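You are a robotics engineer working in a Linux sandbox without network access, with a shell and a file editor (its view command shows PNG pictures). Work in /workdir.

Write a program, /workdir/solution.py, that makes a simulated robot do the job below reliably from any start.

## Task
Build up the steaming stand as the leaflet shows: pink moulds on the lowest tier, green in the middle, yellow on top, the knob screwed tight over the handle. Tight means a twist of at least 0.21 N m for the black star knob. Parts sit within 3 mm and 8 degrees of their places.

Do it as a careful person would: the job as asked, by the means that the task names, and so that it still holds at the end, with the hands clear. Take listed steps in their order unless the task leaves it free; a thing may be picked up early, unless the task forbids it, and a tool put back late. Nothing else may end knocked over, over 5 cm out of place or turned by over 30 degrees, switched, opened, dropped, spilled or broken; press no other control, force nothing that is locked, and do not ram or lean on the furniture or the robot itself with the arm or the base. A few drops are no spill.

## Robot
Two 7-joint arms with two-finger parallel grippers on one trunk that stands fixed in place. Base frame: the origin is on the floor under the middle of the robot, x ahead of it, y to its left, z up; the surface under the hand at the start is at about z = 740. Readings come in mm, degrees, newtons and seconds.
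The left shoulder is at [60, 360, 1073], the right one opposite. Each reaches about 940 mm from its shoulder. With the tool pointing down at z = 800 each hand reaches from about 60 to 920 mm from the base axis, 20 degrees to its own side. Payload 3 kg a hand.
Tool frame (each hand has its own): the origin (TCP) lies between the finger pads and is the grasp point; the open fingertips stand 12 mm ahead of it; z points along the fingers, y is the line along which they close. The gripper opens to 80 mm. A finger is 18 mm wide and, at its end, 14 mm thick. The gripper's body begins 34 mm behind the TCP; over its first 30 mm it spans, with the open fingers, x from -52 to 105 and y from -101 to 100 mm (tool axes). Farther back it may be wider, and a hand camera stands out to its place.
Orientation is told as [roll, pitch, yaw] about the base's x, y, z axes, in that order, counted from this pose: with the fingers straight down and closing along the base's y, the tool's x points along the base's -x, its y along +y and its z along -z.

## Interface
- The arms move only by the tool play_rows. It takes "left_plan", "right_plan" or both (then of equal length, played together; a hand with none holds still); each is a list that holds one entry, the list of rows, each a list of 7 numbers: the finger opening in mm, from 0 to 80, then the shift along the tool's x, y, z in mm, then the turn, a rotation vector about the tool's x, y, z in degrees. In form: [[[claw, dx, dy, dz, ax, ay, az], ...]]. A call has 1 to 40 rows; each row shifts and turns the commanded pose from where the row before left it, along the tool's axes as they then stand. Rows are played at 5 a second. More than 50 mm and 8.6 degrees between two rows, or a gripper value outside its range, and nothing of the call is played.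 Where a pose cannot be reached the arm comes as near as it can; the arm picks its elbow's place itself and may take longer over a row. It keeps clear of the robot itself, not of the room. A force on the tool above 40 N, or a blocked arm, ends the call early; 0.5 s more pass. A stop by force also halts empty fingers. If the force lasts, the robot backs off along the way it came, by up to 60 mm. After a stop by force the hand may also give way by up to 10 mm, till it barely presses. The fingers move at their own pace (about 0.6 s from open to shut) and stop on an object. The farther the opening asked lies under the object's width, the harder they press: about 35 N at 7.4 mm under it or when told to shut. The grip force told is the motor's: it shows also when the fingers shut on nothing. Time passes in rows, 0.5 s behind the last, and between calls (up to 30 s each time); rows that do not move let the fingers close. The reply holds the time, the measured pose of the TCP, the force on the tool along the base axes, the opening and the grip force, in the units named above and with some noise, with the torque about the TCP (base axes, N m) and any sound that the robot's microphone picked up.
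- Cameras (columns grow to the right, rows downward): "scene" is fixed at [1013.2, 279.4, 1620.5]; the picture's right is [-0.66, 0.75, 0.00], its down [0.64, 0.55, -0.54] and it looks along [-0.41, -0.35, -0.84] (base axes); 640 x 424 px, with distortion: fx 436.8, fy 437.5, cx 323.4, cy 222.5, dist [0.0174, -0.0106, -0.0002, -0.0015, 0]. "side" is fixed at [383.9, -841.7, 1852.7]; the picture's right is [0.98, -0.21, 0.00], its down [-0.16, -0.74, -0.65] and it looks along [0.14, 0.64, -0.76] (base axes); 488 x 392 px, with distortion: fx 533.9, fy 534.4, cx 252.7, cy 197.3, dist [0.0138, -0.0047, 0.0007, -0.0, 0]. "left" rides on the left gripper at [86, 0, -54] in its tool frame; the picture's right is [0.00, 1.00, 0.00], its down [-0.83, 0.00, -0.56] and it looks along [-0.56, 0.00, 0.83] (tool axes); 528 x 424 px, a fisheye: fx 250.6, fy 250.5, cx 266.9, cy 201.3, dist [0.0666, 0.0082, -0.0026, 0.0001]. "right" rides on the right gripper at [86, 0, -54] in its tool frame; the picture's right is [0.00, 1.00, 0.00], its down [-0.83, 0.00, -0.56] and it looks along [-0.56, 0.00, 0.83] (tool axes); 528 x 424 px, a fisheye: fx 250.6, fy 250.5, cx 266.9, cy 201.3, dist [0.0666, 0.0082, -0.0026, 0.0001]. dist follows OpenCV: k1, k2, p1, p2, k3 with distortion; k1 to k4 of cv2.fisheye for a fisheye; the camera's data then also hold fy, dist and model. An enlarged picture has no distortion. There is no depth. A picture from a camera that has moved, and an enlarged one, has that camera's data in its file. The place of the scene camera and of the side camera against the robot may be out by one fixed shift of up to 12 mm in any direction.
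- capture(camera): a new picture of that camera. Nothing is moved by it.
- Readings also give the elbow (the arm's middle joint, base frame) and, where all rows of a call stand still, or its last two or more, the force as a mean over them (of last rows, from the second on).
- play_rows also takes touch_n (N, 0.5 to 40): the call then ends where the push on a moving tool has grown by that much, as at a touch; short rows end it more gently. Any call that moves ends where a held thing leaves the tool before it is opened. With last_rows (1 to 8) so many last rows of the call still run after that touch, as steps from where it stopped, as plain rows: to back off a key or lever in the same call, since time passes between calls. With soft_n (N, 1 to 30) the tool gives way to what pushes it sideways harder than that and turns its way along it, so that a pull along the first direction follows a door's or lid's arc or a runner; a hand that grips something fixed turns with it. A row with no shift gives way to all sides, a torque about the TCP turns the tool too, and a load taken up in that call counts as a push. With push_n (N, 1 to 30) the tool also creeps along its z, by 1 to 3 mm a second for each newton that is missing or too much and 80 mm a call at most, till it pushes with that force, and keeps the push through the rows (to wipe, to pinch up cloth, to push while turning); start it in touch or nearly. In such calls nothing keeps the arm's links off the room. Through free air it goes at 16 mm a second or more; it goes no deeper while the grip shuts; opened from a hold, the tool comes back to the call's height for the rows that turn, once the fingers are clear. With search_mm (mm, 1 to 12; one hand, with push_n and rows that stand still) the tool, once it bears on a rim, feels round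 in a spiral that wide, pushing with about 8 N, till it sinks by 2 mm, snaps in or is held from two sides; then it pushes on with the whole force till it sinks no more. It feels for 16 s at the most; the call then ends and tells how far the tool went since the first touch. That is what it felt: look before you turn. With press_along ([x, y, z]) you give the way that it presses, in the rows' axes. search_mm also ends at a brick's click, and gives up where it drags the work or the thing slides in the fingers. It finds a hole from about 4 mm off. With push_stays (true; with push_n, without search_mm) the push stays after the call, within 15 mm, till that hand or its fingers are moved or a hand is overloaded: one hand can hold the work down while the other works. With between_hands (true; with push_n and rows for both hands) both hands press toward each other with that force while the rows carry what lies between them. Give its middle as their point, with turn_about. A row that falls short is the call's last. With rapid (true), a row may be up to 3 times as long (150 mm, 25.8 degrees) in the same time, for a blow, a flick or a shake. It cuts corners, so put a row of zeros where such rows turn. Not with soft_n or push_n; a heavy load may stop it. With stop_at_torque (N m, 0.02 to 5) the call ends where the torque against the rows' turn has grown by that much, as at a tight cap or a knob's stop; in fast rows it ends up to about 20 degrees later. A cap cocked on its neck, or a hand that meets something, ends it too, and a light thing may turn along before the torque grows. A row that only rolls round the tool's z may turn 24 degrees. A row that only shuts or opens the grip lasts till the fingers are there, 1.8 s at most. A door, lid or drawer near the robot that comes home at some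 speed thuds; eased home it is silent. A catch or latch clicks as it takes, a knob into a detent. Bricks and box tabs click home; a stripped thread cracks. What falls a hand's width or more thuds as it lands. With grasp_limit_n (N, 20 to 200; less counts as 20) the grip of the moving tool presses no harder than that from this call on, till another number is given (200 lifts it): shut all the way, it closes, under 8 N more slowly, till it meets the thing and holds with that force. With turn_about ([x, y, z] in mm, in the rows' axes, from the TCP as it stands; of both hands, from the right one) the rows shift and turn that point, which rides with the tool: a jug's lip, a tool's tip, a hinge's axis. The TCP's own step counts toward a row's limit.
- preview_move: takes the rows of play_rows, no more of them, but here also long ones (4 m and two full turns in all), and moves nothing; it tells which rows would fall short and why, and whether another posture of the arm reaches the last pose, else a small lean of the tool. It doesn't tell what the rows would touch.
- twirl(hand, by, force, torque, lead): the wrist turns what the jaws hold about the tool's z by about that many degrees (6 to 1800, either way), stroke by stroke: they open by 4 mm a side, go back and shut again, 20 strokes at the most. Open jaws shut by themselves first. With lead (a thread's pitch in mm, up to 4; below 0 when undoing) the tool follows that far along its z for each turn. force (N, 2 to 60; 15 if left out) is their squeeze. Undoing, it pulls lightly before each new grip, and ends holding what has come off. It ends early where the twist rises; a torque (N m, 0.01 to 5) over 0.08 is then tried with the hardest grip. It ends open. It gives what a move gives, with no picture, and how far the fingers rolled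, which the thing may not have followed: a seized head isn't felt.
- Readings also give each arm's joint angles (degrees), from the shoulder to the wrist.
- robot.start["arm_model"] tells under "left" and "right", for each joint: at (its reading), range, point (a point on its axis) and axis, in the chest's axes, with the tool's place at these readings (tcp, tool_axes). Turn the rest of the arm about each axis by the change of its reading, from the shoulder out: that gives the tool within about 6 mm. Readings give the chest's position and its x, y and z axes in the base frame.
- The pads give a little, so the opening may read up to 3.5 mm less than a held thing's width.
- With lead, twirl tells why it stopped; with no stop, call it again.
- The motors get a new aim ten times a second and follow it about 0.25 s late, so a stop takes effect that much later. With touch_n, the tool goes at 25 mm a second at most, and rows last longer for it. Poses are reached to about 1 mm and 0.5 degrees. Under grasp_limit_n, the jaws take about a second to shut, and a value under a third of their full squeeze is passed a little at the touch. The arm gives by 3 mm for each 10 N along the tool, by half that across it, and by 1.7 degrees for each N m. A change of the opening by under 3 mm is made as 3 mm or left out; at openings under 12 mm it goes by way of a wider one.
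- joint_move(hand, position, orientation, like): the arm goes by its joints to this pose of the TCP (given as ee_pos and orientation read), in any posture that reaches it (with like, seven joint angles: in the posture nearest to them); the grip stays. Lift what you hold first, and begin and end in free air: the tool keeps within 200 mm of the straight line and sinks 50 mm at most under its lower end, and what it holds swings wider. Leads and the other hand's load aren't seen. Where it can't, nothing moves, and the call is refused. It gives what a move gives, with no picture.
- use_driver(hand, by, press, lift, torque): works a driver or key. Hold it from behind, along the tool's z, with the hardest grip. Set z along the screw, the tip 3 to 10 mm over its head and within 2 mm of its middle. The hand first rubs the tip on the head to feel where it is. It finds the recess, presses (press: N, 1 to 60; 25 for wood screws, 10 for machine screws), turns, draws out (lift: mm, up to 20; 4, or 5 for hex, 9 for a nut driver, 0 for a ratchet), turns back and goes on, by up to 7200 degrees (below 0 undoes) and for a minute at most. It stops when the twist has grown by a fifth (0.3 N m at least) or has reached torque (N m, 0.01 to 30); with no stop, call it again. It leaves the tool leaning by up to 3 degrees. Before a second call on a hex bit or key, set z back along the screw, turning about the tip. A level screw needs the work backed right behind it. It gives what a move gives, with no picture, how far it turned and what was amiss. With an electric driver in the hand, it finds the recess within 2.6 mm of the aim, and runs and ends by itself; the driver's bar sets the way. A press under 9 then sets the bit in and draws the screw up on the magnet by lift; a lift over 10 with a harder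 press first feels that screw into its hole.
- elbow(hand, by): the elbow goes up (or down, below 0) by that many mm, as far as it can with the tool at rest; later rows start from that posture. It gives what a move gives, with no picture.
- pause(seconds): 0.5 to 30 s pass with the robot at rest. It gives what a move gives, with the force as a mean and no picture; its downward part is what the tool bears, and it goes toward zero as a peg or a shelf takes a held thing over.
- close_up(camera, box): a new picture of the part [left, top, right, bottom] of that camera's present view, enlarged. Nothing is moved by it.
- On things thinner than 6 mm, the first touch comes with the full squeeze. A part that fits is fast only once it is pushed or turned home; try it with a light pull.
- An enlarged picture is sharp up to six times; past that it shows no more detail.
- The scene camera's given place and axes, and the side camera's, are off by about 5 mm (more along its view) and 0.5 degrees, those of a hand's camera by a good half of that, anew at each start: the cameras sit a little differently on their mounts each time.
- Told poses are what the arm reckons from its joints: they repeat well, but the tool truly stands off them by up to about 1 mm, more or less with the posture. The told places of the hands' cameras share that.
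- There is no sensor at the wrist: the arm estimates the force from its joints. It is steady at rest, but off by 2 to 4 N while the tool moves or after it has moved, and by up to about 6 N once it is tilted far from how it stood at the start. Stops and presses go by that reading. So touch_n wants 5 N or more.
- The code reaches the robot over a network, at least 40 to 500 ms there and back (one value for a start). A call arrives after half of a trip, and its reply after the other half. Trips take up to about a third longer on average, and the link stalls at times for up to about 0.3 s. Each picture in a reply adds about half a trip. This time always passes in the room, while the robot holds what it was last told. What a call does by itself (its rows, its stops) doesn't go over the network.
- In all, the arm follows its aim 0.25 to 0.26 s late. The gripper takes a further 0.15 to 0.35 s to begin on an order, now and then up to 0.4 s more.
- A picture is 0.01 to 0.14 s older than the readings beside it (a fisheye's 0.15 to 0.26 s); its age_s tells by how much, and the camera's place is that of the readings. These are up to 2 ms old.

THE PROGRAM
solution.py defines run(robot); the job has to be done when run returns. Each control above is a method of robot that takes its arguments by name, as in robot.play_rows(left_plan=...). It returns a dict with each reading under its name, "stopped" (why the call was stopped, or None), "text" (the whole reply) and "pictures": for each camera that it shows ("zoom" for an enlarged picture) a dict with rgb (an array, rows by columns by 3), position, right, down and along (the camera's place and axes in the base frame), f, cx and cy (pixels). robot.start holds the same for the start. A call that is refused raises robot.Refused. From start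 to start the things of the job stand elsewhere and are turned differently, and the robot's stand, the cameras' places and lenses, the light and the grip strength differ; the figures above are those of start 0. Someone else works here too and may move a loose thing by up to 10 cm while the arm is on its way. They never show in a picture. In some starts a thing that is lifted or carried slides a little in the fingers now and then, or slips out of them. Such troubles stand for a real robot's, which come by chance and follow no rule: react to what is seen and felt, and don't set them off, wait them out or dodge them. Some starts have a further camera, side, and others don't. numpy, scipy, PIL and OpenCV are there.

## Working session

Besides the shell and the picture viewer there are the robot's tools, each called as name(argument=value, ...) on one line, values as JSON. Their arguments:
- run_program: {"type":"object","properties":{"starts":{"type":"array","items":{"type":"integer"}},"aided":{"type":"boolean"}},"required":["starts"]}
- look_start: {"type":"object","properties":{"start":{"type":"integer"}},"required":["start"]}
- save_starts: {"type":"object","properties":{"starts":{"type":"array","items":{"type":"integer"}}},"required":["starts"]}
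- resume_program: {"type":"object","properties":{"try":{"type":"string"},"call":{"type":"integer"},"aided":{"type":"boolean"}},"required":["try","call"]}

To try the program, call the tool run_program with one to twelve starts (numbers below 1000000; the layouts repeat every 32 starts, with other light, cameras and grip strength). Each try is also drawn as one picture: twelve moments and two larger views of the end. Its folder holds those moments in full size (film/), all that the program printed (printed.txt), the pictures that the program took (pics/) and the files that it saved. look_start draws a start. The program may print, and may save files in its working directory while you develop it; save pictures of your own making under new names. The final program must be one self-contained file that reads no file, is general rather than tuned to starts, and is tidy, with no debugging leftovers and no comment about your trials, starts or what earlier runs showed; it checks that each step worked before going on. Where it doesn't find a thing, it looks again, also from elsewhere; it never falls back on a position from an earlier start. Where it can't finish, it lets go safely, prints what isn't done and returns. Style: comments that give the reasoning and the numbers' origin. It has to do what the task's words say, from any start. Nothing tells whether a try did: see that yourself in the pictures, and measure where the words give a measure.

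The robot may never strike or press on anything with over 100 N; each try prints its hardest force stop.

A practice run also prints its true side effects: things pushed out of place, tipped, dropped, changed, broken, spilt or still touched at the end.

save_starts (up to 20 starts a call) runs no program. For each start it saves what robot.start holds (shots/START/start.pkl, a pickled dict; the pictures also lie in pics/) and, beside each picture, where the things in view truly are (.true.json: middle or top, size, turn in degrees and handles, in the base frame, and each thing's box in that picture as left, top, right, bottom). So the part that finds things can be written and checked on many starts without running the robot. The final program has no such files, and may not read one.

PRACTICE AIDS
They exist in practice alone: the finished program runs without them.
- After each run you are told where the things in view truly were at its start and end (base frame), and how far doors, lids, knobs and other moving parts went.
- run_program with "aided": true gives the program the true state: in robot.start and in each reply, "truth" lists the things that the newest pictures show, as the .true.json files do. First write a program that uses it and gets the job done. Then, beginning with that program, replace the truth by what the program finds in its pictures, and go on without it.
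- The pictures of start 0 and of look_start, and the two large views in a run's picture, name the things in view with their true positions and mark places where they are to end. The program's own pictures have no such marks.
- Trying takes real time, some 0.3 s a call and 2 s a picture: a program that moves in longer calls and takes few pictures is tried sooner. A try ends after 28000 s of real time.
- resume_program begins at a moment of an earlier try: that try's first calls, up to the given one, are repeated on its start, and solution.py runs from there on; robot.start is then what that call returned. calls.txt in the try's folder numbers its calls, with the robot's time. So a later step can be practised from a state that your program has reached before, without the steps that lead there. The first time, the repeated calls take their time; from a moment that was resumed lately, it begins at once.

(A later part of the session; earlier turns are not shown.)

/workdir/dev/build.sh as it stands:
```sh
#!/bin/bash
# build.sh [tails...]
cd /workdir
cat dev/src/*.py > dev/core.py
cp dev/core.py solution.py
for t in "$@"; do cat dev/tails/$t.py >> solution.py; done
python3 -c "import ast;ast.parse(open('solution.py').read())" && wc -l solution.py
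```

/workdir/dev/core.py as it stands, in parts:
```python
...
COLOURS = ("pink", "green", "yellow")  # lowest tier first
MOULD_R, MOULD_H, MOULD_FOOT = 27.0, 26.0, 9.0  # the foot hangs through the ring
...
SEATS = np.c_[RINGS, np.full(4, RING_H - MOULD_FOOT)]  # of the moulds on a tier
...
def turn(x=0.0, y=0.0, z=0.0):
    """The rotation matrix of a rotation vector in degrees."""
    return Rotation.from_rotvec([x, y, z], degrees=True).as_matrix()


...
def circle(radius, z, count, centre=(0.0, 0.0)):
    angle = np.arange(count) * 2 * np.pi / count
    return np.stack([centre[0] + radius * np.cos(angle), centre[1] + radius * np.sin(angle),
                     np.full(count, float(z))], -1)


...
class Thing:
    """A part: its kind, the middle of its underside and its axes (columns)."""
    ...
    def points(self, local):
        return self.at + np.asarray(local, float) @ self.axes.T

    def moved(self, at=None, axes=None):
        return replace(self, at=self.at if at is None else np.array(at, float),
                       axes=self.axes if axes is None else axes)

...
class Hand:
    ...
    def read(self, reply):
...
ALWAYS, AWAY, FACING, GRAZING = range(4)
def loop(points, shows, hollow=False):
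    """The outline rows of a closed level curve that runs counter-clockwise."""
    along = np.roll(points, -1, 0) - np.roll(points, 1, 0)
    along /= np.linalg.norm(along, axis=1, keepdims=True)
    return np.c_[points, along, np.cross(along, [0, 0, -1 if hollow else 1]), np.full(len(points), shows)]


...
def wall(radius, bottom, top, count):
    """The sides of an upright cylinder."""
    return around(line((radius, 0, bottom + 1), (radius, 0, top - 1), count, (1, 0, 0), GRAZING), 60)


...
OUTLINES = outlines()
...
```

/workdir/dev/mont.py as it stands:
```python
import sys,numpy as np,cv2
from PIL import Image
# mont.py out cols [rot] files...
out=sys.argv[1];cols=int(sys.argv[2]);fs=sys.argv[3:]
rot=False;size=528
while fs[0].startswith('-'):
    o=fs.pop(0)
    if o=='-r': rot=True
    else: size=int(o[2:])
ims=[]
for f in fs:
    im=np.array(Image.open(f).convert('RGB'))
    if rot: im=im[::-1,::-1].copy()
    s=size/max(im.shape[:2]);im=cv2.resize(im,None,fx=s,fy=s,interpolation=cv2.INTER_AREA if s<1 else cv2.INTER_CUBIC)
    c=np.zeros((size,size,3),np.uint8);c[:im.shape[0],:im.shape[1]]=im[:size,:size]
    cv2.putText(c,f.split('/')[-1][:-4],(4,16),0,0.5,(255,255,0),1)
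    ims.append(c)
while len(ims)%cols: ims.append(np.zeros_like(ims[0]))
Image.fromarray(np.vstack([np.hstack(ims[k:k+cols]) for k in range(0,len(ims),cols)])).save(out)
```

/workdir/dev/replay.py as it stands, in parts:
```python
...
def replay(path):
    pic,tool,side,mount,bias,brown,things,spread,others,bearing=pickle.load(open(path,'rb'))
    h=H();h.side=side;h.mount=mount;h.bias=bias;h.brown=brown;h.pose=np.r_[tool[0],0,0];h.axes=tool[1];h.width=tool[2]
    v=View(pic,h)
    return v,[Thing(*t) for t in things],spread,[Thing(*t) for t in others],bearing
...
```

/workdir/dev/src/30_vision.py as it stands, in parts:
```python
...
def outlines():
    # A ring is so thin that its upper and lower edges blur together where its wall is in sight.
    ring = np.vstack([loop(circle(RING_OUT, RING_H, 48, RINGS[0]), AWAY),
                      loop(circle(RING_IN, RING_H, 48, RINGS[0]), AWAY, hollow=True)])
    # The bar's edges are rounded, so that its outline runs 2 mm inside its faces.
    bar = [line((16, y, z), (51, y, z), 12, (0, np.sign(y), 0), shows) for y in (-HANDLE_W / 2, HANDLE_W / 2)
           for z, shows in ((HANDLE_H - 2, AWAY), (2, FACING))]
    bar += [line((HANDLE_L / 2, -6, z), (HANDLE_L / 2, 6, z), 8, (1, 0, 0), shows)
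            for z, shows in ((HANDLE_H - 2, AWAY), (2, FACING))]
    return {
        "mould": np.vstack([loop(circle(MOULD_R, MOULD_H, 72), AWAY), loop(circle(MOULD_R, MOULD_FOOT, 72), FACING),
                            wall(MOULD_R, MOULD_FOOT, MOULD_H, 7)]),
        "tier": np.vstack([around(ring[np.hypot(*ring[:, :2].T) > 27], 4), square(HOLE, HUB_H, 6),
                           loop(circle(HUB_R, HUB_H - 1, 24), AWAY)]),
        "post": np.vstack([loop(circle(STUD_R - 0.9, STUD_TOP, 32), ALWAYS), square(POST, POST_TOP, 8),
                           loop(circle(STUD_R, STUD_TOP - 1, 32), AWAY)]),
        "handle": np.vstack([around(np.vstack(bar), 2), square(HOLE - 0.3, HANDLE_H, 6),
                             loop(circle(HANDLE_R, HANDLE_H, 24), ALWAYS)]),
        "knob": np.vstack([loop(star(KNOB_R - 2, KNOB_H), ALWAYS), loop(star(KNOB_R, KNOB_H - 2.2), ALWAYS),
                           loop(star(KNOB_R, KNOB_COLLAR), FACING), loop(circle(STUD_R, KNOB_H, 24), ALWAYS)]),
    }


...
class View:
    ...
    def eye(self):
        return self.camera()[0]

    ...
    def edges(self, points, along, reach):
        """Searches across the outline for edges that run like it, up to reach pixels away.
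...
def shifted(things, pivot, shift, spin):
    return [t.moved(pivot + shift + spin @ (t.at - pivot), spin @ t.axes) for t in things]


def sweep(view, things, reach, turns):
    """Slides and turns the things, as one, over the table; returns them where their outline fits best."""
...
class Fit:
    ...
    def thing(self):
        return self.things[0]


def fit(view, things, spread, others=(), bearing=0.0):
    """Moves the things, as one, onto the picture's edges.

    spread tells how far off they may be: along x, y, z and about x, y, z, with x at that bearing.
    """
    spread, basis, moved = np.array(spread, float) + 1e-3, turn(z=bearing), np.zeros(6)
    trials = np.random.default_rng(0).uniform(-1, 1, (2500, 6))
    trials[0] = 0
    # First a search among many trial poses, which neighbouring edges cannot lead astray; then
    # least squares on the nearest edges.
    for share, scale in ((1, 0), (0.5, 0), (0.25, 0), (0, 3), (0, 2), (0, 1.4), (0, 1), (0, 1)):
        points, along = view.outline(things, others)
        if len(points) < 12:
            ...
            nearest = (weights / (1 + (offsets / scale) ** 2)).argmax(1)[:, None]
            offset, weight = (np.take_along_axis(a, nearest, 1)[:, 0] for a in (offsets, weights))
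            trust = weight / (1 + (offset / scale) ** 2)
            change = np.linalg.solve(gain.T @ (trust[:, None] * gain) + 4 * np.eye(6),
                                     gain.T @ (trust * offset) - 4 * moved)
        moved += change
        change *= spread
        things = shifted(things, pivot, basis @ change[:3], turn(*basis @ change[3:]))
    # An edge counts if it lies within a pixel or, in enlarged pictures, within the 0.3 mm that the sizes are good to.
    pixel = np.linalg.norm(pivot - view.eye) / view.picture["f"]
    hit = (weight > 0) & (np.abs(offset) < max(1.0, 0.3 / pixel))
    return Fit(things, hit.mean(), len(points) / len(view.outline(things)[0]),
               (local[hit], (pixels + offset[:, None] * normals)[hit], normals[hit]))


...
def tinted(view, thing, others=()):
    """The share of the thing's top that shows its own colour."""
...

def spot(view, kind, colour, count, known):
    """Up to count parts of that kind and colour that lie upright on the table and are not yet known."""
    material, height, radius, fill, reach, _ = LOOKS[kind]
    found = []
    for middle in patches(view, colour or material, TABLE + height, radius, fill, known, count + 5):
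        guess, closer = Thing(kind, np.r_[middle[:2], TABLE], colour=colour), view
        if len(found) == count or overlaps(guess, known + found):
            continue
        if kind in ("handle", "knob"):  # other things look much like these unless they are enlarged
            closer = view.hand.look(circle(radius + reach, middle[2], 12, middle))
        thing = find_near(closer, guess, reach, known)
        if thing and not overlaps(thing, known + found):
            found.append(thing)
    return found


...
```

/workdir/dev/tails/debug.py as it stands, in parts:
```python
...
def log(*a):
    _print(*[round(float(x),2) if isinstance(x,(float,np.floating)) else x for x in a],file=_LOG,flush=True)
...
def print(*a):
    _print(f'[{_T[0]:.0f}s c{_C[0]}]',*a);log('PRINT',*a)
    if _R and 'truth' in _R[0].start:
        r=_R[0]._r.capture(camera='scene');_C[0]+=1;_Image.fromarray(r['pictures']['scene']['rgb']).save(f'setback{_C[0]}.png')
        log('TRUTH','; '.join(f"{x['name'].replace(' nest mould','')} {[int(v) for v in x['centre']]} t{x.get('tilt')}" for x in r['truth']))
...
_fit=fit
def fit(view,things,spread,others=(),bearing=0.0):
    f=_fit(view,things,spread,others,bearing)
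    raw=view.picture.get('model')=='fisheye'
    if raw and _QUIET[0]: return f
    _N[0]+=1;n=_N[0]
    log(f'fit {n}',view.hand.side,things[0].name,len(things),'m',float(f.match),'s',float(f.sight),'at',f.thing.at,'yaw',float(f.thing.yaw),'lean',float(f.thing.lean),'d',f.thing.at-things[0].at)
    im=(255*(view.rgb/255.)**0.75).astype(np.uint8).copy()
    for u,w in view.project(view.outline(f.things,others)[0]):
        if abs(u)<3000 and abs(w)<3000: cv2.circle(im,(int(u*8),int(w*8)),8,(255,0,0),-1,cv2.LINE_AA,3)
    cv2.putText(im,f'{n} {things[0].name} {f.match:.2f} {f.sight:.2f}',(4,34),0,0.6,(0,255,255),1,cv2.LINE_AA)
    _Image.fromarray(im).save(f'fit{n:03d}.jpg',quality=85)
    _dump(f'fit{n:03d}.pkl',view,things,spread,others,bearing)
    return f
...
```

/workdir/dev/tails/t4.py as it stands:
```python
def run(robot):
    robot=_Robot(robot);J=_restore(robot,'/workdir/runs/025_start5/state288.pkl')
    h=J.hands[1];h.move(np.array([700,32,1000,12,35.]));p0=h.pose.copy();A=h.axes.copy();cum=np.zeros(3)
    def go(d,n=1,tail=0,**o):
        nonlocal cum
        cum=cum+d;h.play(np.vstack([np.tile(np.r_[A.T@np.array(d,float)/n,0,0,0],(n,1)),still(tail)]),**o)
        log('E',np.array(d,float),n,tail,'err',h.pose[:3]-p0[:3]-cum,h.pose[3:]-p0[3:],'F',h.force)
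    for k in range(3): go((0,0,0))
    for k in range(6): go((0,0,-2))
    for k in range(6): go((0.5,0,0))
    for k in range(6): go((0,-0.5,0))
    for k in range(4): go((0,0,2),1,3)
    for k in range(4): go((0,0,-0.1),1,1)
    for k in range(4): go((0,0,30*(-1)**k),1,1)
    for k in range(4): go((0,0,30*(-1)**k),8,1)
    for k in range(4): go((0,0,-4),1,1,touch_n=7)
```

```bash
cd /workdir; sed -n '/== free_hands c275/,/== advance c287/p' runs/025_start27/log.txt | grep -v '^  play' | cut -c1-200; python3 dev/mont.py view/a.png 4 runs/025_start9/fit0{55,56,63,91}.jpg runs/025_start8/fit0{54,59,72,79}.jpg
```

```text
== free_hands c275 t=526
fit 116 right tier 3 m 0.32 s 0.23 at [735.72 261.88 860.  ] yaw 91.91 lean 0.0 d [ 0.68 -0.03  0.  ]
fit 117 right tier 3 m 0.52 s 0.83 at [733.33 -41.04 860.  ] yaw 91.38 lean 0.0 d [-0.21 -0.2   0.  ]
fit 118 right tier 3 m 0.52 s 0.83 at [733.34 -41.11 860.  ] yaw 91.37 lean 0.0 d [1.04 0.97 0.  ]
fit 119 right tier 3 m 0.38 s 0.31 at [637.15 268.68 860.  ] yaw 55.21 lean 0.0 d [-1.65  2.26  0.  ]
fit 120 right yellow mould 1 m 0.81 s 1.0 at [693.45 -82.03 854.  ] yaw -0.0 lean 0.0 d [-0.26  0.61 -0.  ]
fit 121 right yellow mould 1 m 0.29 s 1.0 at [772.   -77.21 854.  ] yaw 0.0 lean 0.0 d [-0.06  1.21  0.  ]
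fit 122 right tier 3 m 0.22 s 0.55 at [344.67 -12.77 860.  ] yaw 72.88 lean 0.0 d [-1.75 -0.41  0.  ]
fit 123 right tier 3 m 0.42 s 0.31 at [938.06  38.   860.  ] yaw 94.38 lean 0.0 d [ 2.14 -3.39  0.  ]
fit 124 right tier 3 m 0.52 s 0.75 at [732.71 -42.65 860.  ] yaw 92.19 lean 0.0 d [-1.72  0.7  -0.  ]
fit 125 right tier 3 m 0.32 s 0.72 at [833.4    2.51 860.  ] yaw 139.53 lean 0.0 d [2.73 1.87 0.  ]
fit 126 right yellow mould 1 m 0.68 s 1.0 at [693.15 -82.66 854.  ] yaw 0.0 lean 0.0 d [ 0.7  -0.02 -0.  ]
fit 127 right yellow mould 1 m 0.22 s 0.87 at [768.72 -76.02 854.  ] yaw 0.0 lean 0.0 d [-3.34  1.15 -0.  ]
fit 128 right tier 3 m 0.51 s 0.71 at [727.63 -40.92 860.  ] yaw 91.21 lean 0.0 d [-1.28  0.91  0.  ]
fit 129 right tier 3 m 0.38 s 0.27 at [770.89 324.64 860.  ] yaw 87.21 lean 0.0 d [1.24 1.98 0.  ]
fit 130 right tier 3 m 0.62 s 0.33 at [643.82 -39.16 860.  ] yaw 86.44 lean 0.0 d [ 0.66  1.92 -0.  ]
view 131 right [ 859.99    1.46 1070.04] missing {('mould', 'yellow'): 1} cpu 0.42
fit 133 right yellow mould 1 m 0.17 s 1.0 at [598.94 -78.16 854.  ] yaw 0.0 lean 0.0 d [ 1.28 -1.56  0.  ]
fit 134 right yellow mould 1 m 0.38 s 1.0 at [687.64 -77.7  854.  ] yaw -0.0 lean 0.0 d [2.63 0.11 0.  ]
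view 132 right [ 643.46  -37.31 1071.12] missing {} cpu 0.73
== advance c287 t=550
```

View /workdir/view/a.png

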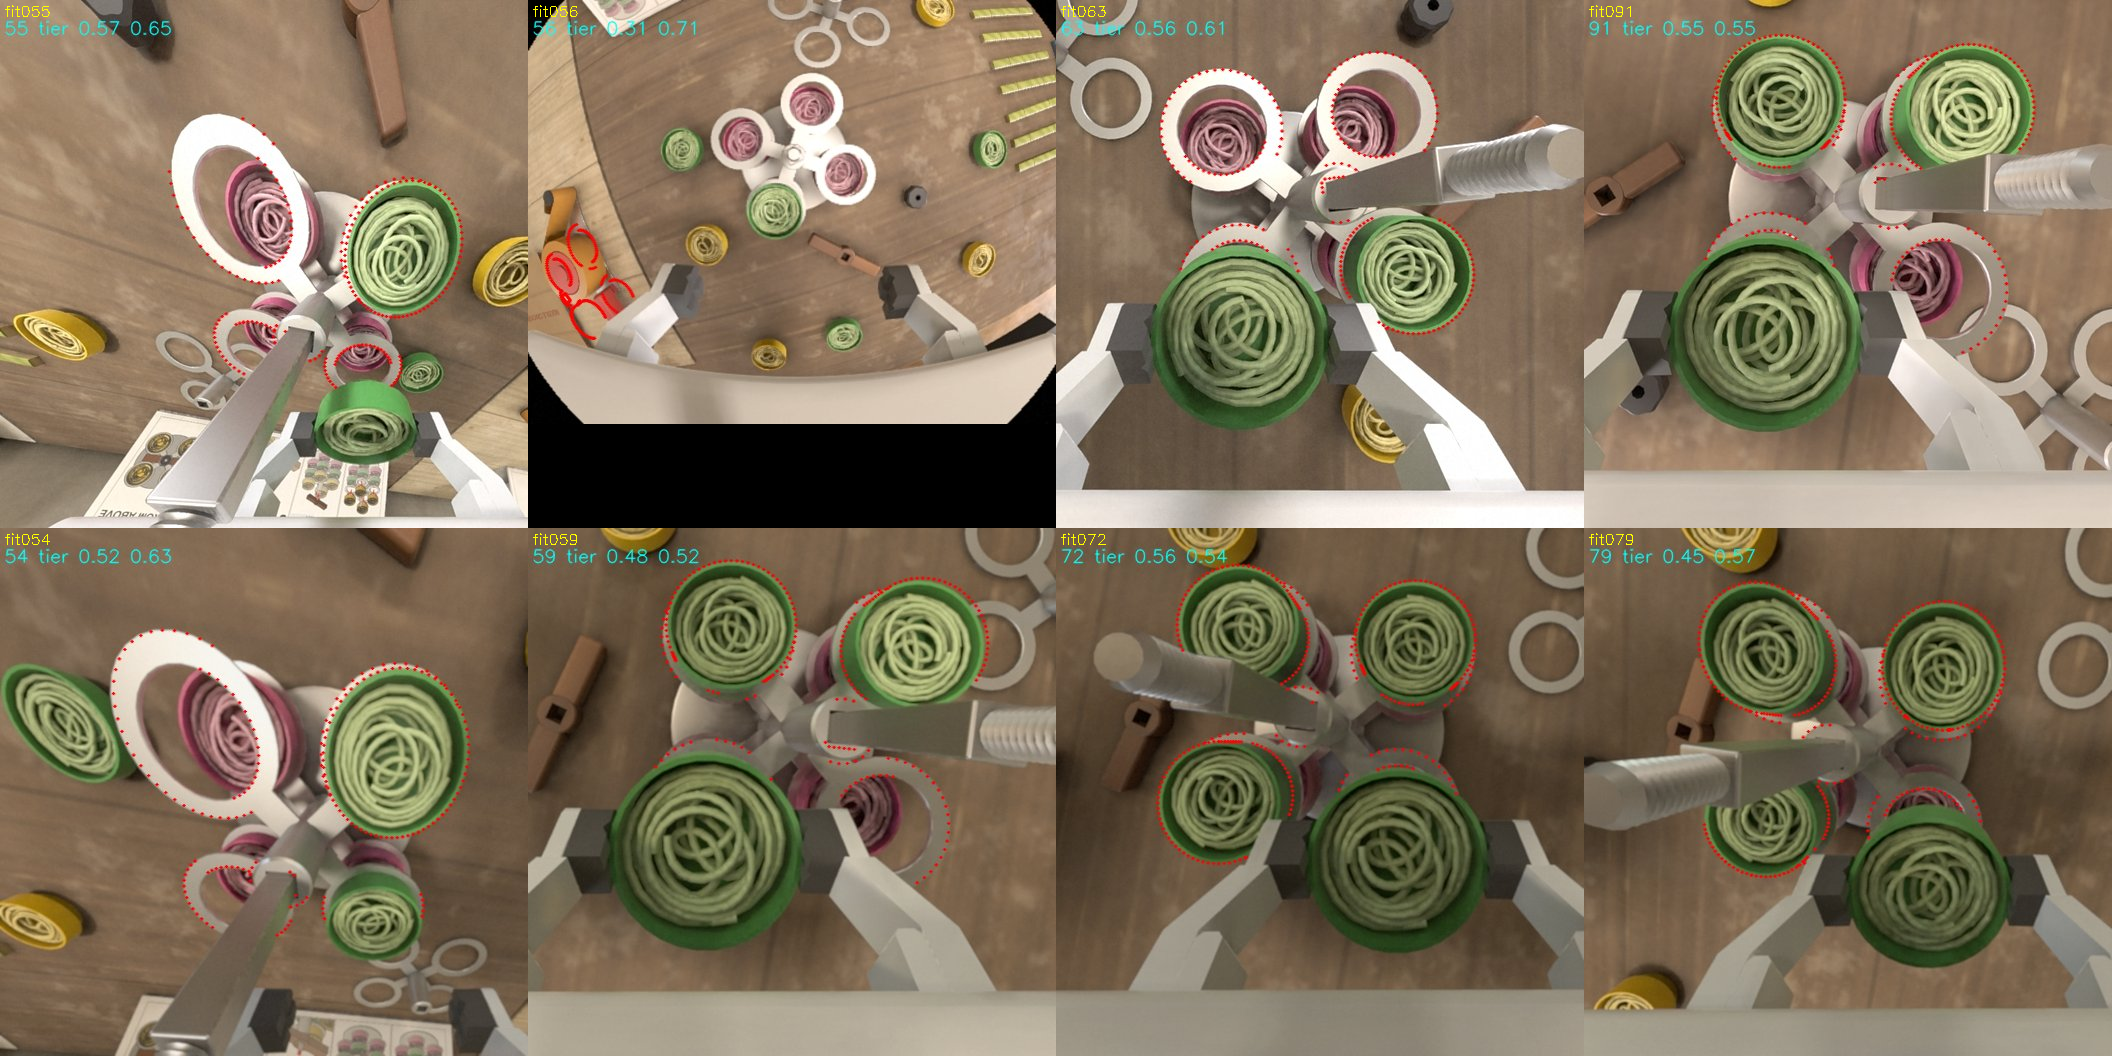

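```bash
cd /workdir; python3 - <<'EOF'
p='dev/src/30_vision.py';s=open(p).read()
s=s.replace('''def fit(view, things, spread, others=(), bearing=0.0):
    """Moves the things, as one, onto the picture's edges.

    spread tells how far off they may be: along x, y, z and about x, y, z, with x at that bearing.
    """''','''def fit(view, things, spread, others=(), bearing=0.0, play=0.3):
    """Moves the things, as one, onto the picture's edges.

    spread tells how far off they may be: along x, y, z and about x, y, z, with x at that bearing.
    An edge matches within a pixel or within play, by default the 0.3 mm that the sizes are good to.
    """''')
s=s.replace('''    # An edge counts if it lies within a pixel or, in enlarged pictures, within the 0.3 mm that the sizes are good to.
''','')
s=s.replace("max(1.0, 0.3 / pixel)","max(1.0, play / pixel)")
open(p,'w').write(s)
p='dev/tails/debug.py';s=open(p).read()
s=s.replace("def fit(view,things,spread,others=(),bearing=0.0):\n    f=_fit(view,things,spread,others,bearing)","def fit(view,things,spread,others=(),bearing=0.0,**k):\n    f=_fit(view,things,spread,others,bearing,**k)")
open(p,'w').write(s)
EOF
dev/build.sh debug; cat > dev/t_stand.py <<'EOF'
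from replay import *
import glob,re
rng=np.random.default_rng(0);R=[]
for d in ('025_start5','025_start8','025_start9','025_start27'):
    L=open(f'/workdir/runs/{d}/log.txt').read()
    for n,k,m,s in re.findall(r'fit (\d+) \w+ tier (\d) m (\S+) s (\S+)',L):
        v,T,sp,O,b=replay(f'/workdir/runs/{d}/fit{int(n):03d}.pkl')
        if tuple(sp)!=(4,4,0,0,0,4) or v.picture.get('model')=='fisheye': continue
        t=2.0*(T[0].at[2]>800)
        a=fit(v,T,(4,4,0,t,t,4),O);c=fit(v,T,(4,4,0,t,t,4),O,play=0.8);e=fit(v,T,(4,4,0,t,t,4),O,play=1.2)
        neg=[]
        for r in (12,25,80):
            ang=rng.uniform(0,360) if r<80 else T[0].yaw+90*rng.integers(4)
            W=shifted(T,T[0].at,turn(z=ang)@(r,0,0),np.eye(3));f=fit(v,W,(4,4,0,t,t,4),O,play=0.8);neg+=[f.match,f.sight]
        print(d[4:],n,k,f'z{T[0].at[2]:.0f}',m,'|',*[f'{x:.2f}' for x in (a.match,c.match,e.match)],f's{a.sight:.2f} lean {a.thing.lean:.1f}','| neg',*[f'{x:.2f}' for x in neg],flush=True)
EOF
cd dev; timeout 550 python3 t_stand.py > /tmp/ts.txt; awk '$4!="z768"' /tmp/ts.txt | cut -c1-100; awk '$4=="z768"{print $8}' /tmp/ts.txt | sort -n | head -5 | tr '\n' ' '
```

```text
1535 solution.py
start5 55 1 z814 0.87 | 0.89 0.96 0.96 s0.68 lean 0.1 | neg 0.20 0.78 0.16 0.80 0.87 0.41
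start5 56 1 z814 0.84 | 0.85 0.91 0.93 s0.68 lean 0.2 | neg 0.41 0.74 0.17 0.76 0.62 0.42
start5 61 2 z814 0.73 | 0.71 0.74 0.83 s0.71 lean 1.0 | neg 0.31 0.71 0.17 0.68 0.37 0.63
start5 62 2 z814 0.73 | 0.84 0.90 0.92 s0.64 lean 0.5 | neg 0.30 0.72 0.19 0.74 0.41 0.45
start5 67 3 z814 0.73 | 0.87 0.92 0.95 s0.55 lean 0.8 | neg 0.27 0.66 0.22 0.55 0.33 0.28
start5 68 3 z814 0.84 | 0.84 0.89 0.94 s0.59 lean 0.3 | neg 0.36 0.65 0.18 0.69 0.65 0.52
start5 73 4 z814 0.68 | 0.69 0.87 0.89 s0.54 lean 0.4 | neg 0.39 0.57 0.19 0.56 0.42 0.46
start5 74 4 z814 0.54 | 0.54 0.68 0.72 s0.65 lean 0.6 | neg 0.32 0.63 0.20 0.61 0.24 0.50
start5 84 1 z860 0.92 | 0.92 0.94 0.97 s0.71 lean 0.1 | neg 0.29 0.69 0.23 0.70 0.57 0.79
start5 85 1 z860 0.82 | 0.91 0.94 0.97 s0.77 lean 0.7 | neg 0.33 0.80 0.20 0.82 0.61 0.82
start5 90 2 z860 0.77 | 0.87 0.93 0.94 s0.69 lean 0.7 | neg 0.27 0.63 0.14 0.76 0.60 0.30
start5 91 2 z860 0.67 | 0.81 0.89 0.94 s0.64 lean 0.9 | neg 0.50 0.64 0.23 0.68 0.66 0.58
start5 96 3 z860 0.53 | 0.48 0.64 0.82 s0.64 lean 1.4 | neg 0.31 0.69 0.21 0.67 0.26 0.59
start5 108 3 z860 0.51 | 0.65 0.84 0.86 s0.34 lean 1.2 | neg 0.45 0.33 0.28 0.34 0.36 0.50
start5 115 3 z860 0.59 | 0.71 0.88 0.90 s0.28 lean 0.6 | neg 0.30 0.32 0.34 0.33 0.40 0.50
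start5 116 3 z860 0.78 | 0.81 0.89 0.92 s0.44 lean 0.7 | neg 0.26 0.51 0.33 0.55 0.47 0.61
start5 121 4 z860 0.71 | 0.72 0.84 0.88 s0.64 lean 0.3 | neg 0.29 0.65 0.19 0.58 0.49 0.44
start5 122 4 z860 0.68 | 0.70 0.85 0.90 s0.65 lean 0.2 | neg 0.32 0.67 0.23 0.68 0.75 0.51
start8 47 1 z814 0.76 | 0.80 0.87 0.91 s0.64 lean 0.5 | neg 0.22 0.77 0.14 0.81 0.51 0.55
start8 48 1 z814 0.77 | 0.80 0.91 0.93 s0.65 lean 0.6 | neg 0.27 0.66 0.18 0.83 0.48 0.68
start8 53 2 z814 0.62 | 0.75 0.77 0.85 s0.71 lean 0.7 | neg 0.58 0.71 0.14 0.67 0.48 0.32
start8 54 2 z814 0.52 | 0.83 0.92 0.94 s0.65 lean 1.3 | neg 0.34 0.63 0.14 0.67 0.56 0.42
start8 59 3 z814 0.48 | 0.77 0.90 0.93 s0.51 lean 2.3 | neg 0.62 0.50 0.14 0.61 0.56 0.22
start8 66 3 z814 0.58 | 0.73 0.86 0.92 s0.66 lean 1.7 | neg 0.10 0.54 0.14 0.55 0.65 0.46
start8 67 3 z814 0.65 | 0.76 0.89 0.96 s0.60 lean 1.1 | neg 0.37 0.67 0.16 0.72 0.49 0.53
start8 72 4 z814 0.56 | 0.63 0.79 0.86 s0.53 lean 0.5 | neg 0.42 0.54 0.11 0.56 0.52 0.48
start8 79 4 z814 0.45 | 0.54 0.67 0.79 s0.58 lean 0.8 | neg 0.25 0.56 0.15 0.61 0.59 0.36
start8 87 4 z814 0.71 | 0.71 0.89 0.91 s0.44 lean 0.3 | neg 0.36 0.46 0.25 0.48 0.63 0.40
start8 88 4 z814 0.51 | 0.54 0.64 0.70 s0.52 lean 0.4 | neg 0.15 0.55 0.21 0.60 0.59 0.55
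start8 98 1 z860 0.81 | 0.81 0.91 0.94 s0.75 lean 0.1 | neg 0.24 0.79 0.16 0.85 0.51 0.60
start8 99 1 z860 0.6 | 0.83 0.94 0.96 s0.76 lean 1.6 | neg 0.27 0.81 0.17 0.91 0.64 0.43
start8 104 2 z860 0.63 | 0.73 0.78 0.88 s0.77 lean 1.3 | neg 0.15 0.73 0.15 0.72 0.37 0.39
start8 105 2 z860 0.53 | 0.73 0.89 0.95 s0.65 lean 1.4 | neg 0.26 0.74 0.18 0.72 0.30 0.68
start8 115 3 z860 0.58 | 0.63 0.71 0.79 s0.70 lean 0.6 | neg 0.28 0.72 0.14 0.71 0.42 0.45
start8 128 3 z860 0.53 | 0.58 0.80 0.89 s0.61 lean 1.4 | neg 0.22 0.66 0.23 0.57 0.55 0.46
start8 136 3 z860 0.59 | 0.56 0.76 0.83 s0.68 lean 0.8 | neg 0.49 0.69 0.13 0.67 0.55 0.50
start8 137 3 z860 0.58 | 0.58 0.70 0.74 s0.65 lean 0.1 | neg 0.21 0.71 0.20 0.75 0.54 0.52
start8 142 4 z860 0.5 | 0.54 0.69 0.78 s0.64 lean 0.4 | neg 0.42 0.64 0.20 0.67 0.44 0.48
start8 210 4 z860 0.56 | 0.57 0.71 0.78 s0.68 lean 0.3 | neg 0.69 0.68 0.17 0.69 0.46 0.50
start8 224 4 z860 0.12 | 0.14 0.19 0.29 s0.68 lean 1.2 | neg 0.17 0.70 0.09 0.70 0.16 0.55
start8 357 4 z860 0.23 | 0.23 0.35 0.45 s0.60 lean 0.8 | neg 0.34 0.60 0.17 0.59 0.23 0.40
start9 49 1 z814 0.79 | 0.83 0.89 0.92 s0.66 lean 0.2 | neg 0.21 0.68 0.16 0.83 0.68 0.34
start9 50 1 z814 0.47 | 0.74 0.91 0.93 s0.64 lean 2.2 | neg 0.28 0.70 0.24 0.69 0.51 0.57
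start9 55 2 z814 0.57 | 0.76 0.81 0.88 s0.66 lean 1.9 | neg 0.32 0.66 0.15 0.72 0.33 0.41
start9 63 2 z814 0.56 | 0.73 0.86 0.95 s0.59 lean 1.3 | neg 0.31 0.55 0.15 0.67 0.39 0.52
start9 70 2 z814 0.56 | 0.68 0.75 0.84 s0.68 lean 1.9 | neg 0.22 0.70 0.14 0.68 0.44 0.63
start9 78 2 z814 0.5 | 0.73 0.78 0.83 s0.71 lean 1.9 | neg 0.16 0.68 0.15 0.76 0.64 0.33
start9 85 2 z814 0.63 | 0.78 0.89 0.94 s0.57 lean 1.8 | neg 0.36 0.60 0.16 0.65 0.42 0.50
start9 86 2 z814 0.54 | 0.55 0.79 0.96 s0.67 lean 1.1 | neg 0.27 0.70 0.17 0.71 0.33 0.60
start9 91 3 z814 0.55 | 0.62 0.85 0.93 s0.56 lean 1.1 | neg 0.37 0.53 0.18 0.54 0.66 0.36
start9 99 3 z814 0.54 | 0.67 0.91 0.96 s0.64 lean 1.0 | neg 0.29 0.64 0.15 0.68 0.31 0.24
start9 106 3 z814 0.53 | 0.65 0.87 0.92 s0.48 lean 1.4 | neg 0.63 0.50 0.16 0.53 0.39 0.19
start9 114 3 z814 0.7 | 0.76 0.88 0.96 s0.58 lean 0.9 | neg 0.31 0.66 0.21 0.55 0.55 0.29
start9 115 3 z814 0.67 | 0.73 0.87 0.94 s0.59 lean 0.8 | neg 0.37 0.64 0.20 0.68 0.54 0.47
start9 120 4 z814 0.77 | 0.78 0.92 0.94 s0.55 lean 0.1 | neg 0.36 0.57 0.16 0.52 0.62 0.37
start9 121 4 z814 0.77 | 0.80 0.92 0.97 s0.62 lean 0.2 | neg 0.23 0.63 0.20 0.61 0.82 0.48
start9 131 1 z860 0.77 | 0.77 0.90 0.94 s0.76 lean 0.1 | neg 0.25 0.86 0.19 0.88 0.49 0.60
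start9 132 1 z860 0.45 | 0.68 0.90 0.96 s0.75 lean 2.0 | neg 0.30 0.85 0.19 0.88 0.59 0.75
start9 137 2 z860 0.58 | 0.78 0.89 0.91 s0.73 lean 1.6 | neg 0.15 0.78 0.17 0.77 0.50 0.46
start9 138 2 z860 0.61 | 0.80 0.92 0.95 s0.72 lean 1.3 | neg 0.22 0.76 0.19 0.82 0.46 0.64
start9 151 3 z860 0.68 | 0.79 0.90 0.93 s0.58 lean 1.7 | neg 0.27 0.68 0.24 0.52 0.45 0.36
start9 152 3 z860 0.44 | 0.49 0.60 0.68 s0.65 lean 1.2 | neg 0.22 0.65 0.19 0.74 0.30 0.55
start9 157 4 z860 0.52 | 0.48 0.68 0.74 s0.65 lean 0.3 | neg 0.44 0.67 0.17 0.66 0.38 0.43
start9 174 4 z860 0.21 | 0.27 0.39 0.49 s0.61 lean 2.8 | neg 0.24 0.62 0.26 0.61 0.23 0.52
start9 186 4 z860 0.21 | 0.24 0.33 0.42 s0.67 lean 0.6 | neg 0.20 0.69 0.13 0.67 0.25 0.52
start9 215 4 z860 0.38 | 0.42 0.49 0.54 s0.67 lean 0.8 | neg 0.37 0.67 0.17 0.67 0.28 0.36
start9 299 4 z860 0.33 | 0.40 0.46 0.52 s0.64 lean 1.8 | neg 0.31 0.63 0.18 0.66 0.20 0.41
start9 325 4 z860 0.15 | 0.17 0.26 0.32 s0.59 lean 0.6 | neg 0.19 0.61 0.23 0.62 0.22 0.33
start27 51 1 z814 0.86 | 0.90 0.95 0.95 s0.69 lean 0.3 | neg 0.29 0.69 0.17 0.50 0.53 0.61
start27 52 1 z814 0.85 | 0.86 0.92 0.93 s0.65 lean 0.5 | neg 0.24 0.74 0.24 0.85 0.50 0.43
start27 57 2 z814 0.81 | 0.85 0.95 0.96 s0.56 lean 0.7 | neg 0.28 0.57 0.18 0.68 0.43 0.25
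start27 58 2 z814 0.65 | 0.83 0.95 0.96 s0.57 lean 1.0 | neg 0.27 0.64 0.18 0.71 0.36 0.55
start27 63 3 z814 0.74 | 0.83 0.93 0.94 s0.58 lean 0.8 | neg 0.38 0.54 0.15 0.58 0.64 0.42
start27 64 3 z814 0.85 | 0.83 0.94 0.97 s0.56 lean 0.3 | neg 0.22 0.66 0.17 0.70 0.29 0.45
start27 69 4 z814 0.83 | 0.84 0.93 0.94 s0.52 lean 0.2 | neg 0.28 0.60 0.12 0.55 0.50 0.45
start27 70 4 z814 0.83 | 0.82 0.91 0.92 s0.53 lean 0.3 | neg 0.25 0.57 0.22 0.67 0.44 0.42
start27 93 1 z860 0.89 | 0.91 0.96 0.97 s0.74 lean 0.2 | neg 0.19 0.86 0.16 0.86 0.53 0.64
start27 94 1 z860 0.66 | 0.88 0.95 0.98 s0.79 lean 1.6 | neg 0.24 0.83 0.16 0.92 0.65 0.56
start27 99 2 z860 0.47 | 0.80 0.97 0.98 s0.62 lean 1.7 | neg 0.32 0.65 0.22 0.71 0.39 0.25
start27 107 2 z860 0.74 | 0.88 0.88 0.90 s0.68 lean 1.2 | neg 0.19 0.73 0.19 0.70 0.80 0.27
start27 108 2 z860 0.68 | 0.85 0.87 0.88 s0.67 lean 1.7 | neg 0.38 0.68 0.16 0.73 0.33 0.68
start27 113 3 z860 0.66 | 0.83 0.92 0.93 s0.63 lean 1.5 | neg 0.42 0.66 0.16 0.64 0.68 0.47
start27 114 3 z860 0.35 | 0.41 0.52 0.60 s0.62 lean 1.2 | neg 0.25 0.64 0.15 0.71 0.44 0.50
start27 232 3 z860 0.36 | 0.43 0.55 0.66 s0.66 lean 1.3 | neg 0.39 0.65 0.20 0.65 0.49 0.57
start27 263 3 z860 0.45 | 0.43 0.57 0.63 s0.71 lean 0.5 | neg 0.34 0.72 0.14 0.72 0.30 0.62
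0.78 0.81 0.82 0.83 0.85 
```

```bash
cd /workdir; for s in 5 8 9 27; do grep -E 'fit [0-9]+ (left|right) [a-z]+ mould' runs/025_start$s/log.txt | awk '$8<0.7 && $8>0.4 {printf "%s:%s(z%s) ", $2,$8,$0~/740\./?"T":"S"}' | cut -c1-400; echo; done; python3 dev/mont.py view/a.png 4 runs/025_start5/fit{058,105,106,117}.jpg
```

```text
58:0.61(zT) 63:0.48(zS) 75:0.64(zS) 105:0.69(zT) 106:0.48(zS) 107:0.52(zS) 113:0.48(zS) 114:0.54(zS) 117:0.55(zS) 

49:0.64(zS) 55:0.52(zS) 100:0.61(zS) 101:0.66(zT) 106:0.54(zS) 223:0.68(zS) 

52:0.55(zT) 88:0.49(zT) 140:0.45(zT) 

109:0.49(zS) 126:0.68(zS) 231:0.63(zS) 
```

View /workdir/view/a.png

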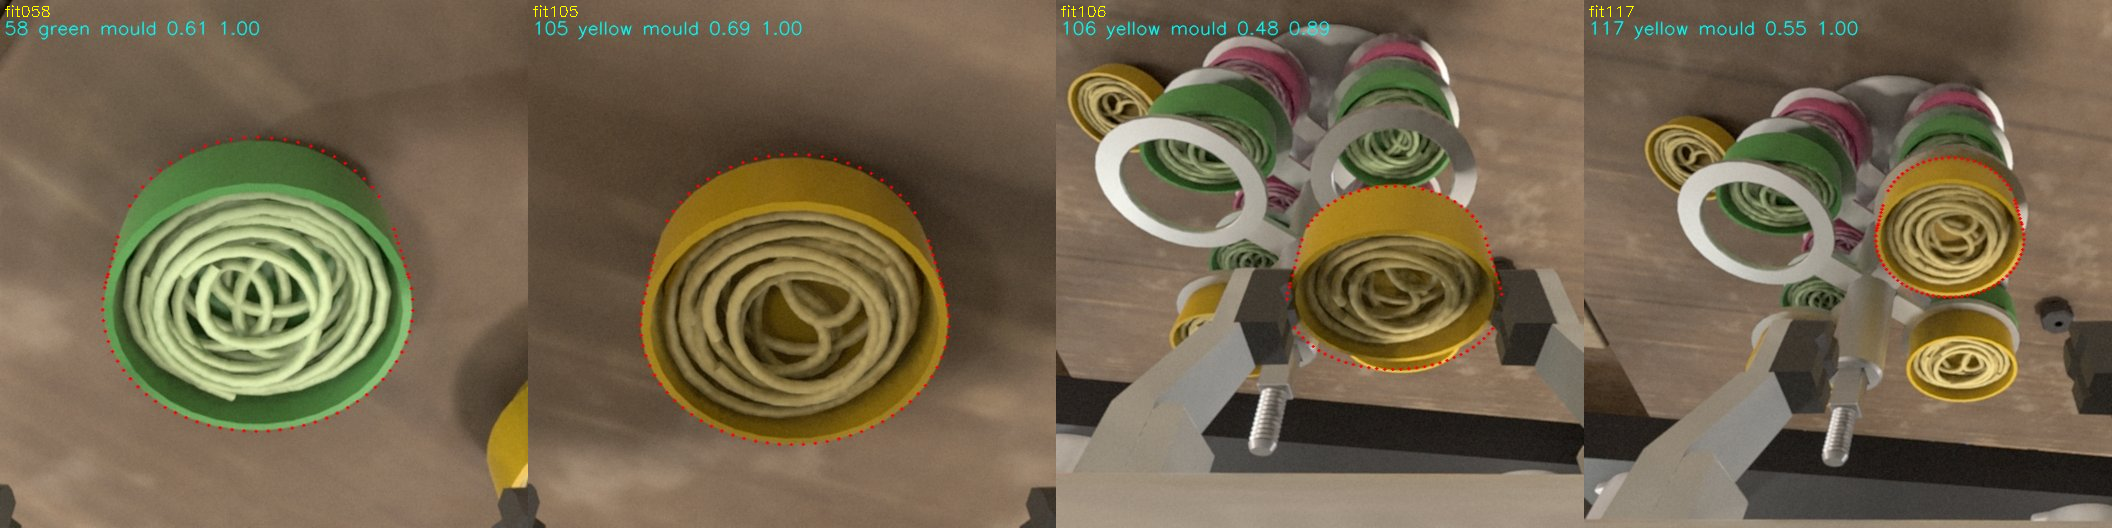

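```bash
cd /workdir/dev; cat > t_mould.py <<'EOF'
from replay import *
import glob,re
C=[]
for d in ('025_start5','025_start8','025_start9','025_start27'):
    L=open(f'/workdir/runs/{d}/log.txt').read()
    for n,m in re.findall(r'fit (\d+) \w+ \w+ mould 1 m (\S+)',L):
        if float(m)<0.44: continue
        v,T,sp,O,b=replay(f'/workdir/runs/{d}/fit{int(n):03d}.pkl')
        if v.picture.get('model')=='fisheye' or sp[4]>10: continue
        r=v.eye-T[0].at;ang=np.degrees(np.arctan2(np.hypot(*r[:2]),r[2]))
        if ang>25 or int(n)%3==0: C.append((v,T,sp,O,b,ang,d,n))
print(len(C))
A=np.array([c[5] for c in C])
for z,R,top in ((9,27,26),(9.8,27,26),(10.5,27,26),(10,26.85,26),(10,27,25.6),(10,26.85,25.7)):
    OUTLINES['mould']=np.vstack([loop(circle(R,top,72),AWAY),loop(circle(R,z,72),FACING),wall(R,z,top,7)])
    M=np.array([fit(*c[:5]).match for c in C])
    print(z,R,top,'oblique',np.percentile(M[A>25],[0,10,50]).round(2),'steep',np.percentile(M[A<=25],[0,10,50]).round(2),flush=True)
EOF
timeout 550 python3 t_mould.py
```

```text
88
9 27 26 oblique [0.48 0.51 0.8 ] steep [0.64 0.81 0.96]
9.8 27 26 oblique [0.44 0.52 0.83] steep [0.64 0.81 0.96]
10.5 27 26 oblique [0.41 0.54 0.86] steep [0.64 0.81 0.96]
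10 26.85 26 oblique [0.46 0.56 0.87] steep [0.57 0.79 0.93]
10 27 25.6 oblique [0.46 0.56 0.83] steep [0.65 0.81 0.96]
10 26.85 25.7 oblique [0.29 0.56 0.82] steep [0.51 0.59 0.9 ]
```

```bash
cd /workdir; python3 - <<'EOF'
p='dev/src/30_vision.py';s=open(p).read()
s=s.replace('''        "mould": np.vstack([loop(circle(MOULD_R, MOULD_H, 72), AWAY), loop(circle(MOULD_R, MOULD_FOOT, 72), FACING),
                            wall(MOULD_R, MOULD_FOOT, MOULD_H, 7)]),''','''        "mould": np.vstack([loop(circle(MOULD_R, MOULD_H, 72), AWAY), wall(MOULD_R, MOULD_FOOT + 1, MOULD_H, 7),
                            loop(circle(MOULD_R, MOULD_FOOT + 1, 72), FACING)]),  # above a 1 mm chamfer''')
s=s.replace('''def spot(view''','''def fit_askew(view, mould, reach, others):
    """The best fit of a mould that may lean by up to 25 degrees, as when it is caught on something."""
    middle = mould.points([0, 0, MOULD_H])
    starts = [shifted([mould], middle, 0, turn(*lean)) for lean in circle(17, 0, 6)] + [sweep(view, [mould], reach, [0])]
    return max((fit(view, start, (5, 5, 5, 10, 10, 0), others, play=0.6) for start in starts), key=lambda f: f.match)


def spot(view''')
open(p,'w').write(s)
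EOF
dev/build.sh debug; cat > dev/t_askew.py <<'EOF'
from replay import *
import glob,re,time,sys
for d in sys.argv[1:]:
    L=open(f'/workdir/runs/{d}/log.txt').read()
    for n,k,m,s in re.findall(r'fit (\d+) \w+ tier (\d) m (\S+) s (\S+)',L):
        v,T,sp,O,b=replay(f'/workdir/runs/{d}/fit{int(n):03d}.pkl')
        if tuple(sp)!=(4,4,0,0,0,4) or v.picture.get('model')=='fisheye' or v.tool[2]<58 or int(n)>160: continue
        t=2.0*(T[0].at[2]>800)
        g=fit(v,T,(4,4,0,t,t,4),O,play=1.2);tier=g.thing.moved(axes=turn(z=g.thing.yaw));out=[]
        col=COLOURS[int(round((tier.at[2]-768)/46))]
        for at in tier.points(SEATS):
            seat=Thing('mould',at,colour=col);oth=[x for x in O+g.things if not(x.kind=='mould' and np.linalg.norm(x.at-at)<20)]
            a=fit(v,[seat],(2.5,2.5,2,2,2,0),oth,play=0.6);ti=tinted(v,seat,oth)
            o=f'[{a.match:.2f} s{a.sight:.2f} c{ti:.1f}'
            if a.match<0.9 and ti>0.25:
                f=fit_askew(v,seat.moved(at+(0,0,7)),25,oth);c=f.thing.points([0,0,13])-at-(0,0,13)
                o+=f' >{f.match:.2f} t{f.thing.lean:.0f} d{np.hypot(*c[:2]):.0f} z{c[2]:.0f}'
            if ti>0.25 or a.match>0.4: out.append(o+']')
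        print(d[4:],n,col[0],f'{g.match:.2f}',*out,flush=True)
EOF
cd dev; export OMP_NUM_THREADS=1; (python3 t_askew.py 025_start5 025_start8 > /tmp/a1.txt & python3 t_askew.py 025_start9 025_start27 > /tmp/a2.txt; wait); cat /tmp/a1.txt /tmp/a2.txt
```

```text
1542 solution.py
start5 27 p 0.96 [0.71 s1.01 c0.0] [0.98 s0.99 c1.0]
start5 33 p 0.97 [0.93 s1.00 c1.0] [0.89 s1.00 c1.0 >0.99 t9 d1 z1]
start5 39 p 0.96 [0.98 s1.07 c1.0] [0.99 s1.00 c1.0] [1.00 s1.00 c1.0]
start5 45 p 0.89 [1.00 s1.00 c1.0] [0.93 s0.81 c1.0] [0.67 s0.67 c1.0 >0.85 t19 d6 z9] [0.96 s1.00 c1.0]
start5 56 g 0.93 [0.96 s1.00 c1.0] [0.84 s1.00 c0.0]
start5 62 g 0.92 [0.92 s1.00 c1.0] [0.82 s1.00 c1.0 >0.93 t4 d2 z-5]
start5 68 g 0.95 [0.99 s1.00 c1.0] [0.89 s1.01 c1.0 >1.00 t19 d3 z10] [0.94 s0.86 c1.0]
start5 74 g 0.73 [0.99 s1.00 c1.0] [0.95 s1.00 c1.0] [0.28 s0.73 c0.4 >0.95 t0 d18 z9] [0.89 s1.00 c1.0 >0.89 t3 d1 z0]
start5 85 y 0.97 [1.00 s1.00 c1.0] [0.82 s1.00 c0.0]
start5 91 y 0.94 [1.00 s1.00 c1.0] [1.00 s1.00 c1.0]
start5 116 y 0.92 [0.82 s0.20 c0.0] [0.90 s1.00 c1.0] [0.75 s1.00 c1.0 >0.72 t15 d7 z4]
start5 122 y 0.89 [0.94 s1.00 c1.0] [0.77 s1.00 c1.0 >0.91 t18 d7 z9] [0.85 s1.00 c1.0 >0.88 t2 d0 z0] [0.96 s1.00 c1.0]
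start8 19 p 0.94 [0.95 s1.00 c0.0] [0.99 s1.00 c1.0]
start8 25 p 0.91 [0.82 s1.00 c0.0] [0.82 s0.79 c1.0 >0.82 t3 d0 z0] [0.99 s1.00 c1.0]
start8 31 p 0.94 [0.97 s1.01 c1.0] [0.88 s0.78 c1.0 >0.89 t2 d0 z1] [0.93 s1.00 c1.0]
start8 37 p 0.90 [0.99 s1.00 c1.0] [0.99 s1.00 c1.0] [0.76 s1.00 c1.0 >0.72 t13 d5 z8] [0.86 s0.66 c1.0 >0.88 t3 d0 z1]
start8 48 g 0.93 [0.94 s1.00 c1.0] [0.87 s1.00 c0.0]
start8 54 g 0.94 [0.94 s1.00 c1.0] [0.42 s0.62 c0.0] [0.77 s1.01 c1.0 >0.88 t6 d0 z-3]
start8 67 g 0.95 [0.95 s1.00 c1.0] [0.93 s1.00 c1.0] [0.99 s1.00 c1.0]
start8 88 g 0.70 [0.91 s0.57 c1.0] [0.99 s1.00 c1.0] [0.62 s0.99 c1.0 >0.95 t20 d3 z5]
start8 99 y 0.96 [0.97 s1.00 c1.0] [0.92 s1.00 c0.0]
start8 105 y 0.95 [0.75 s1.00 c1.0 >0.87 t6 d0 z-4] [0.94 s1.00 c1.0]
start8 137 y 0.74 [0.86 s1.00 c1.0 >0.99 t21 d4 z10] [0.90 s1.01 c1.0] [1.00 s1.00 c1.0]
start9 20 p 0.95 [0.96 s1.00 c0.9] [0.83 s1.00 c0.0]
start9 27 p 0.96 [0.99 s1.00 c1.0] [0.96 s0.59 c0.9] [0.78 s1.00 c0.0]
start9 33 p 0.94 [0.92 s0.72 c0.9] [0.97 s1.00 c1.0] [0.99 s0.99 c1.0] [0.54 s0.63 c0.0]
start9 39 p 0.88 [0.97 s1.00 c1.0] [0.87 s0.76 c0.9 >0.89 t0 d1 z1] [0.76 s0.77 c1.0 >0.80 t18 d6 z4] [1.00 s1.00 c1.0]
start9 50 g 0.93 [0.99 s1.00 c1.0] [0.83 s0.92 c0.0]
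start9 86 g 0.96 [1.00 s1.00 c1.0] [0.98 s1.00 c1.0] [0.47 s1.00 c0.0]
start9 115 g 0.95 [0.99 s1.00 c1.0] [0.89 s0.85 c1.0 >0.90 t0 d0 z0] [1.00 s1.00 c1.0]
start9 121 g 0.98 [0.99 s0.86 c1.0] [1.00 s1.00 c1.0] [0.96 s1.00 c1.0] [0.96 s1.00 c1.0]
start9 132 y 0.96 [1.00 s1.00 c1.0] [0.86 s1.09 c0.0] [0.41 s1.00 c0.0] [0.41 s0.88 c0.0]
start9 138 y 0.95 [0.91 s1.00 c0.9] [1.00 s1.00 c1.0]
start9 152 y 0.68 [0.23 s1.00 c0.4 >0.92 t0 d24 z9] [1.00 s1.00 c1.0] [0.99 s1.08 c0.9]
start27 23 p 0.95 [0.94 s1.00 c1.0] [0.49 s0.44 c0.0] [0.83 s1.00 c0.0]
start27 29 p 0.97 [1.00 s1.00 c1.0] [0.96 s1.00 c1.0]
start27 35 p 0.95 [0.99 s1.00 c1.0] [0.92 s0.99 c1.0] [0.95 s0.79 c1.0]
start27 41 p 0.91 [0.79 s0.76 c1.0 >0.81 t1 d1 z-0] [0.82 s0.78 c1.0 >0.92 t15 d8 z9] [0.96 s1.00 c1.0] [0.99 s1.00 c1.0]
start27 52 g 0.93 [0.93 s1.00 c0.0] [0.97 s1.00 c1.0]
start27 58 g 0.96 [0.82 s1.00 c0.0] [0.97 s1.00 c1.0] [0.98 s0.77 c1.0]
start27 64 g 0.97 [0.96 s1.00 c1.0] [1.00 s0.82 c1.0] [0.96 s1.00 c1.0]
start27 70 g 0.92 [0.82 s0.68 c1.0 >0.88 t14 d7 z8] [0.99 s1.00 c1.0] [0.97 s1.00 c1.0] [0.96 s0.84 c1.0]
start27 94 y 0.98 [0.99 s1.00 c1.0] [0.92 s1.00 c0.0]
start27 108 y 0.88 [0.89 s1.00 c1.0 >0.89 t7 d1 z2] [0.70 s1.00 c1.0 >0.79 t12 d9 z3]
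start27 114 y 0.61 [0.76 s1.01 c1.0 >0.93 t22 d4 z6] [1.00 s1.00 c1.0] [0.45 s0.99 c1.0 >0.94 t21 d2 z5]
```

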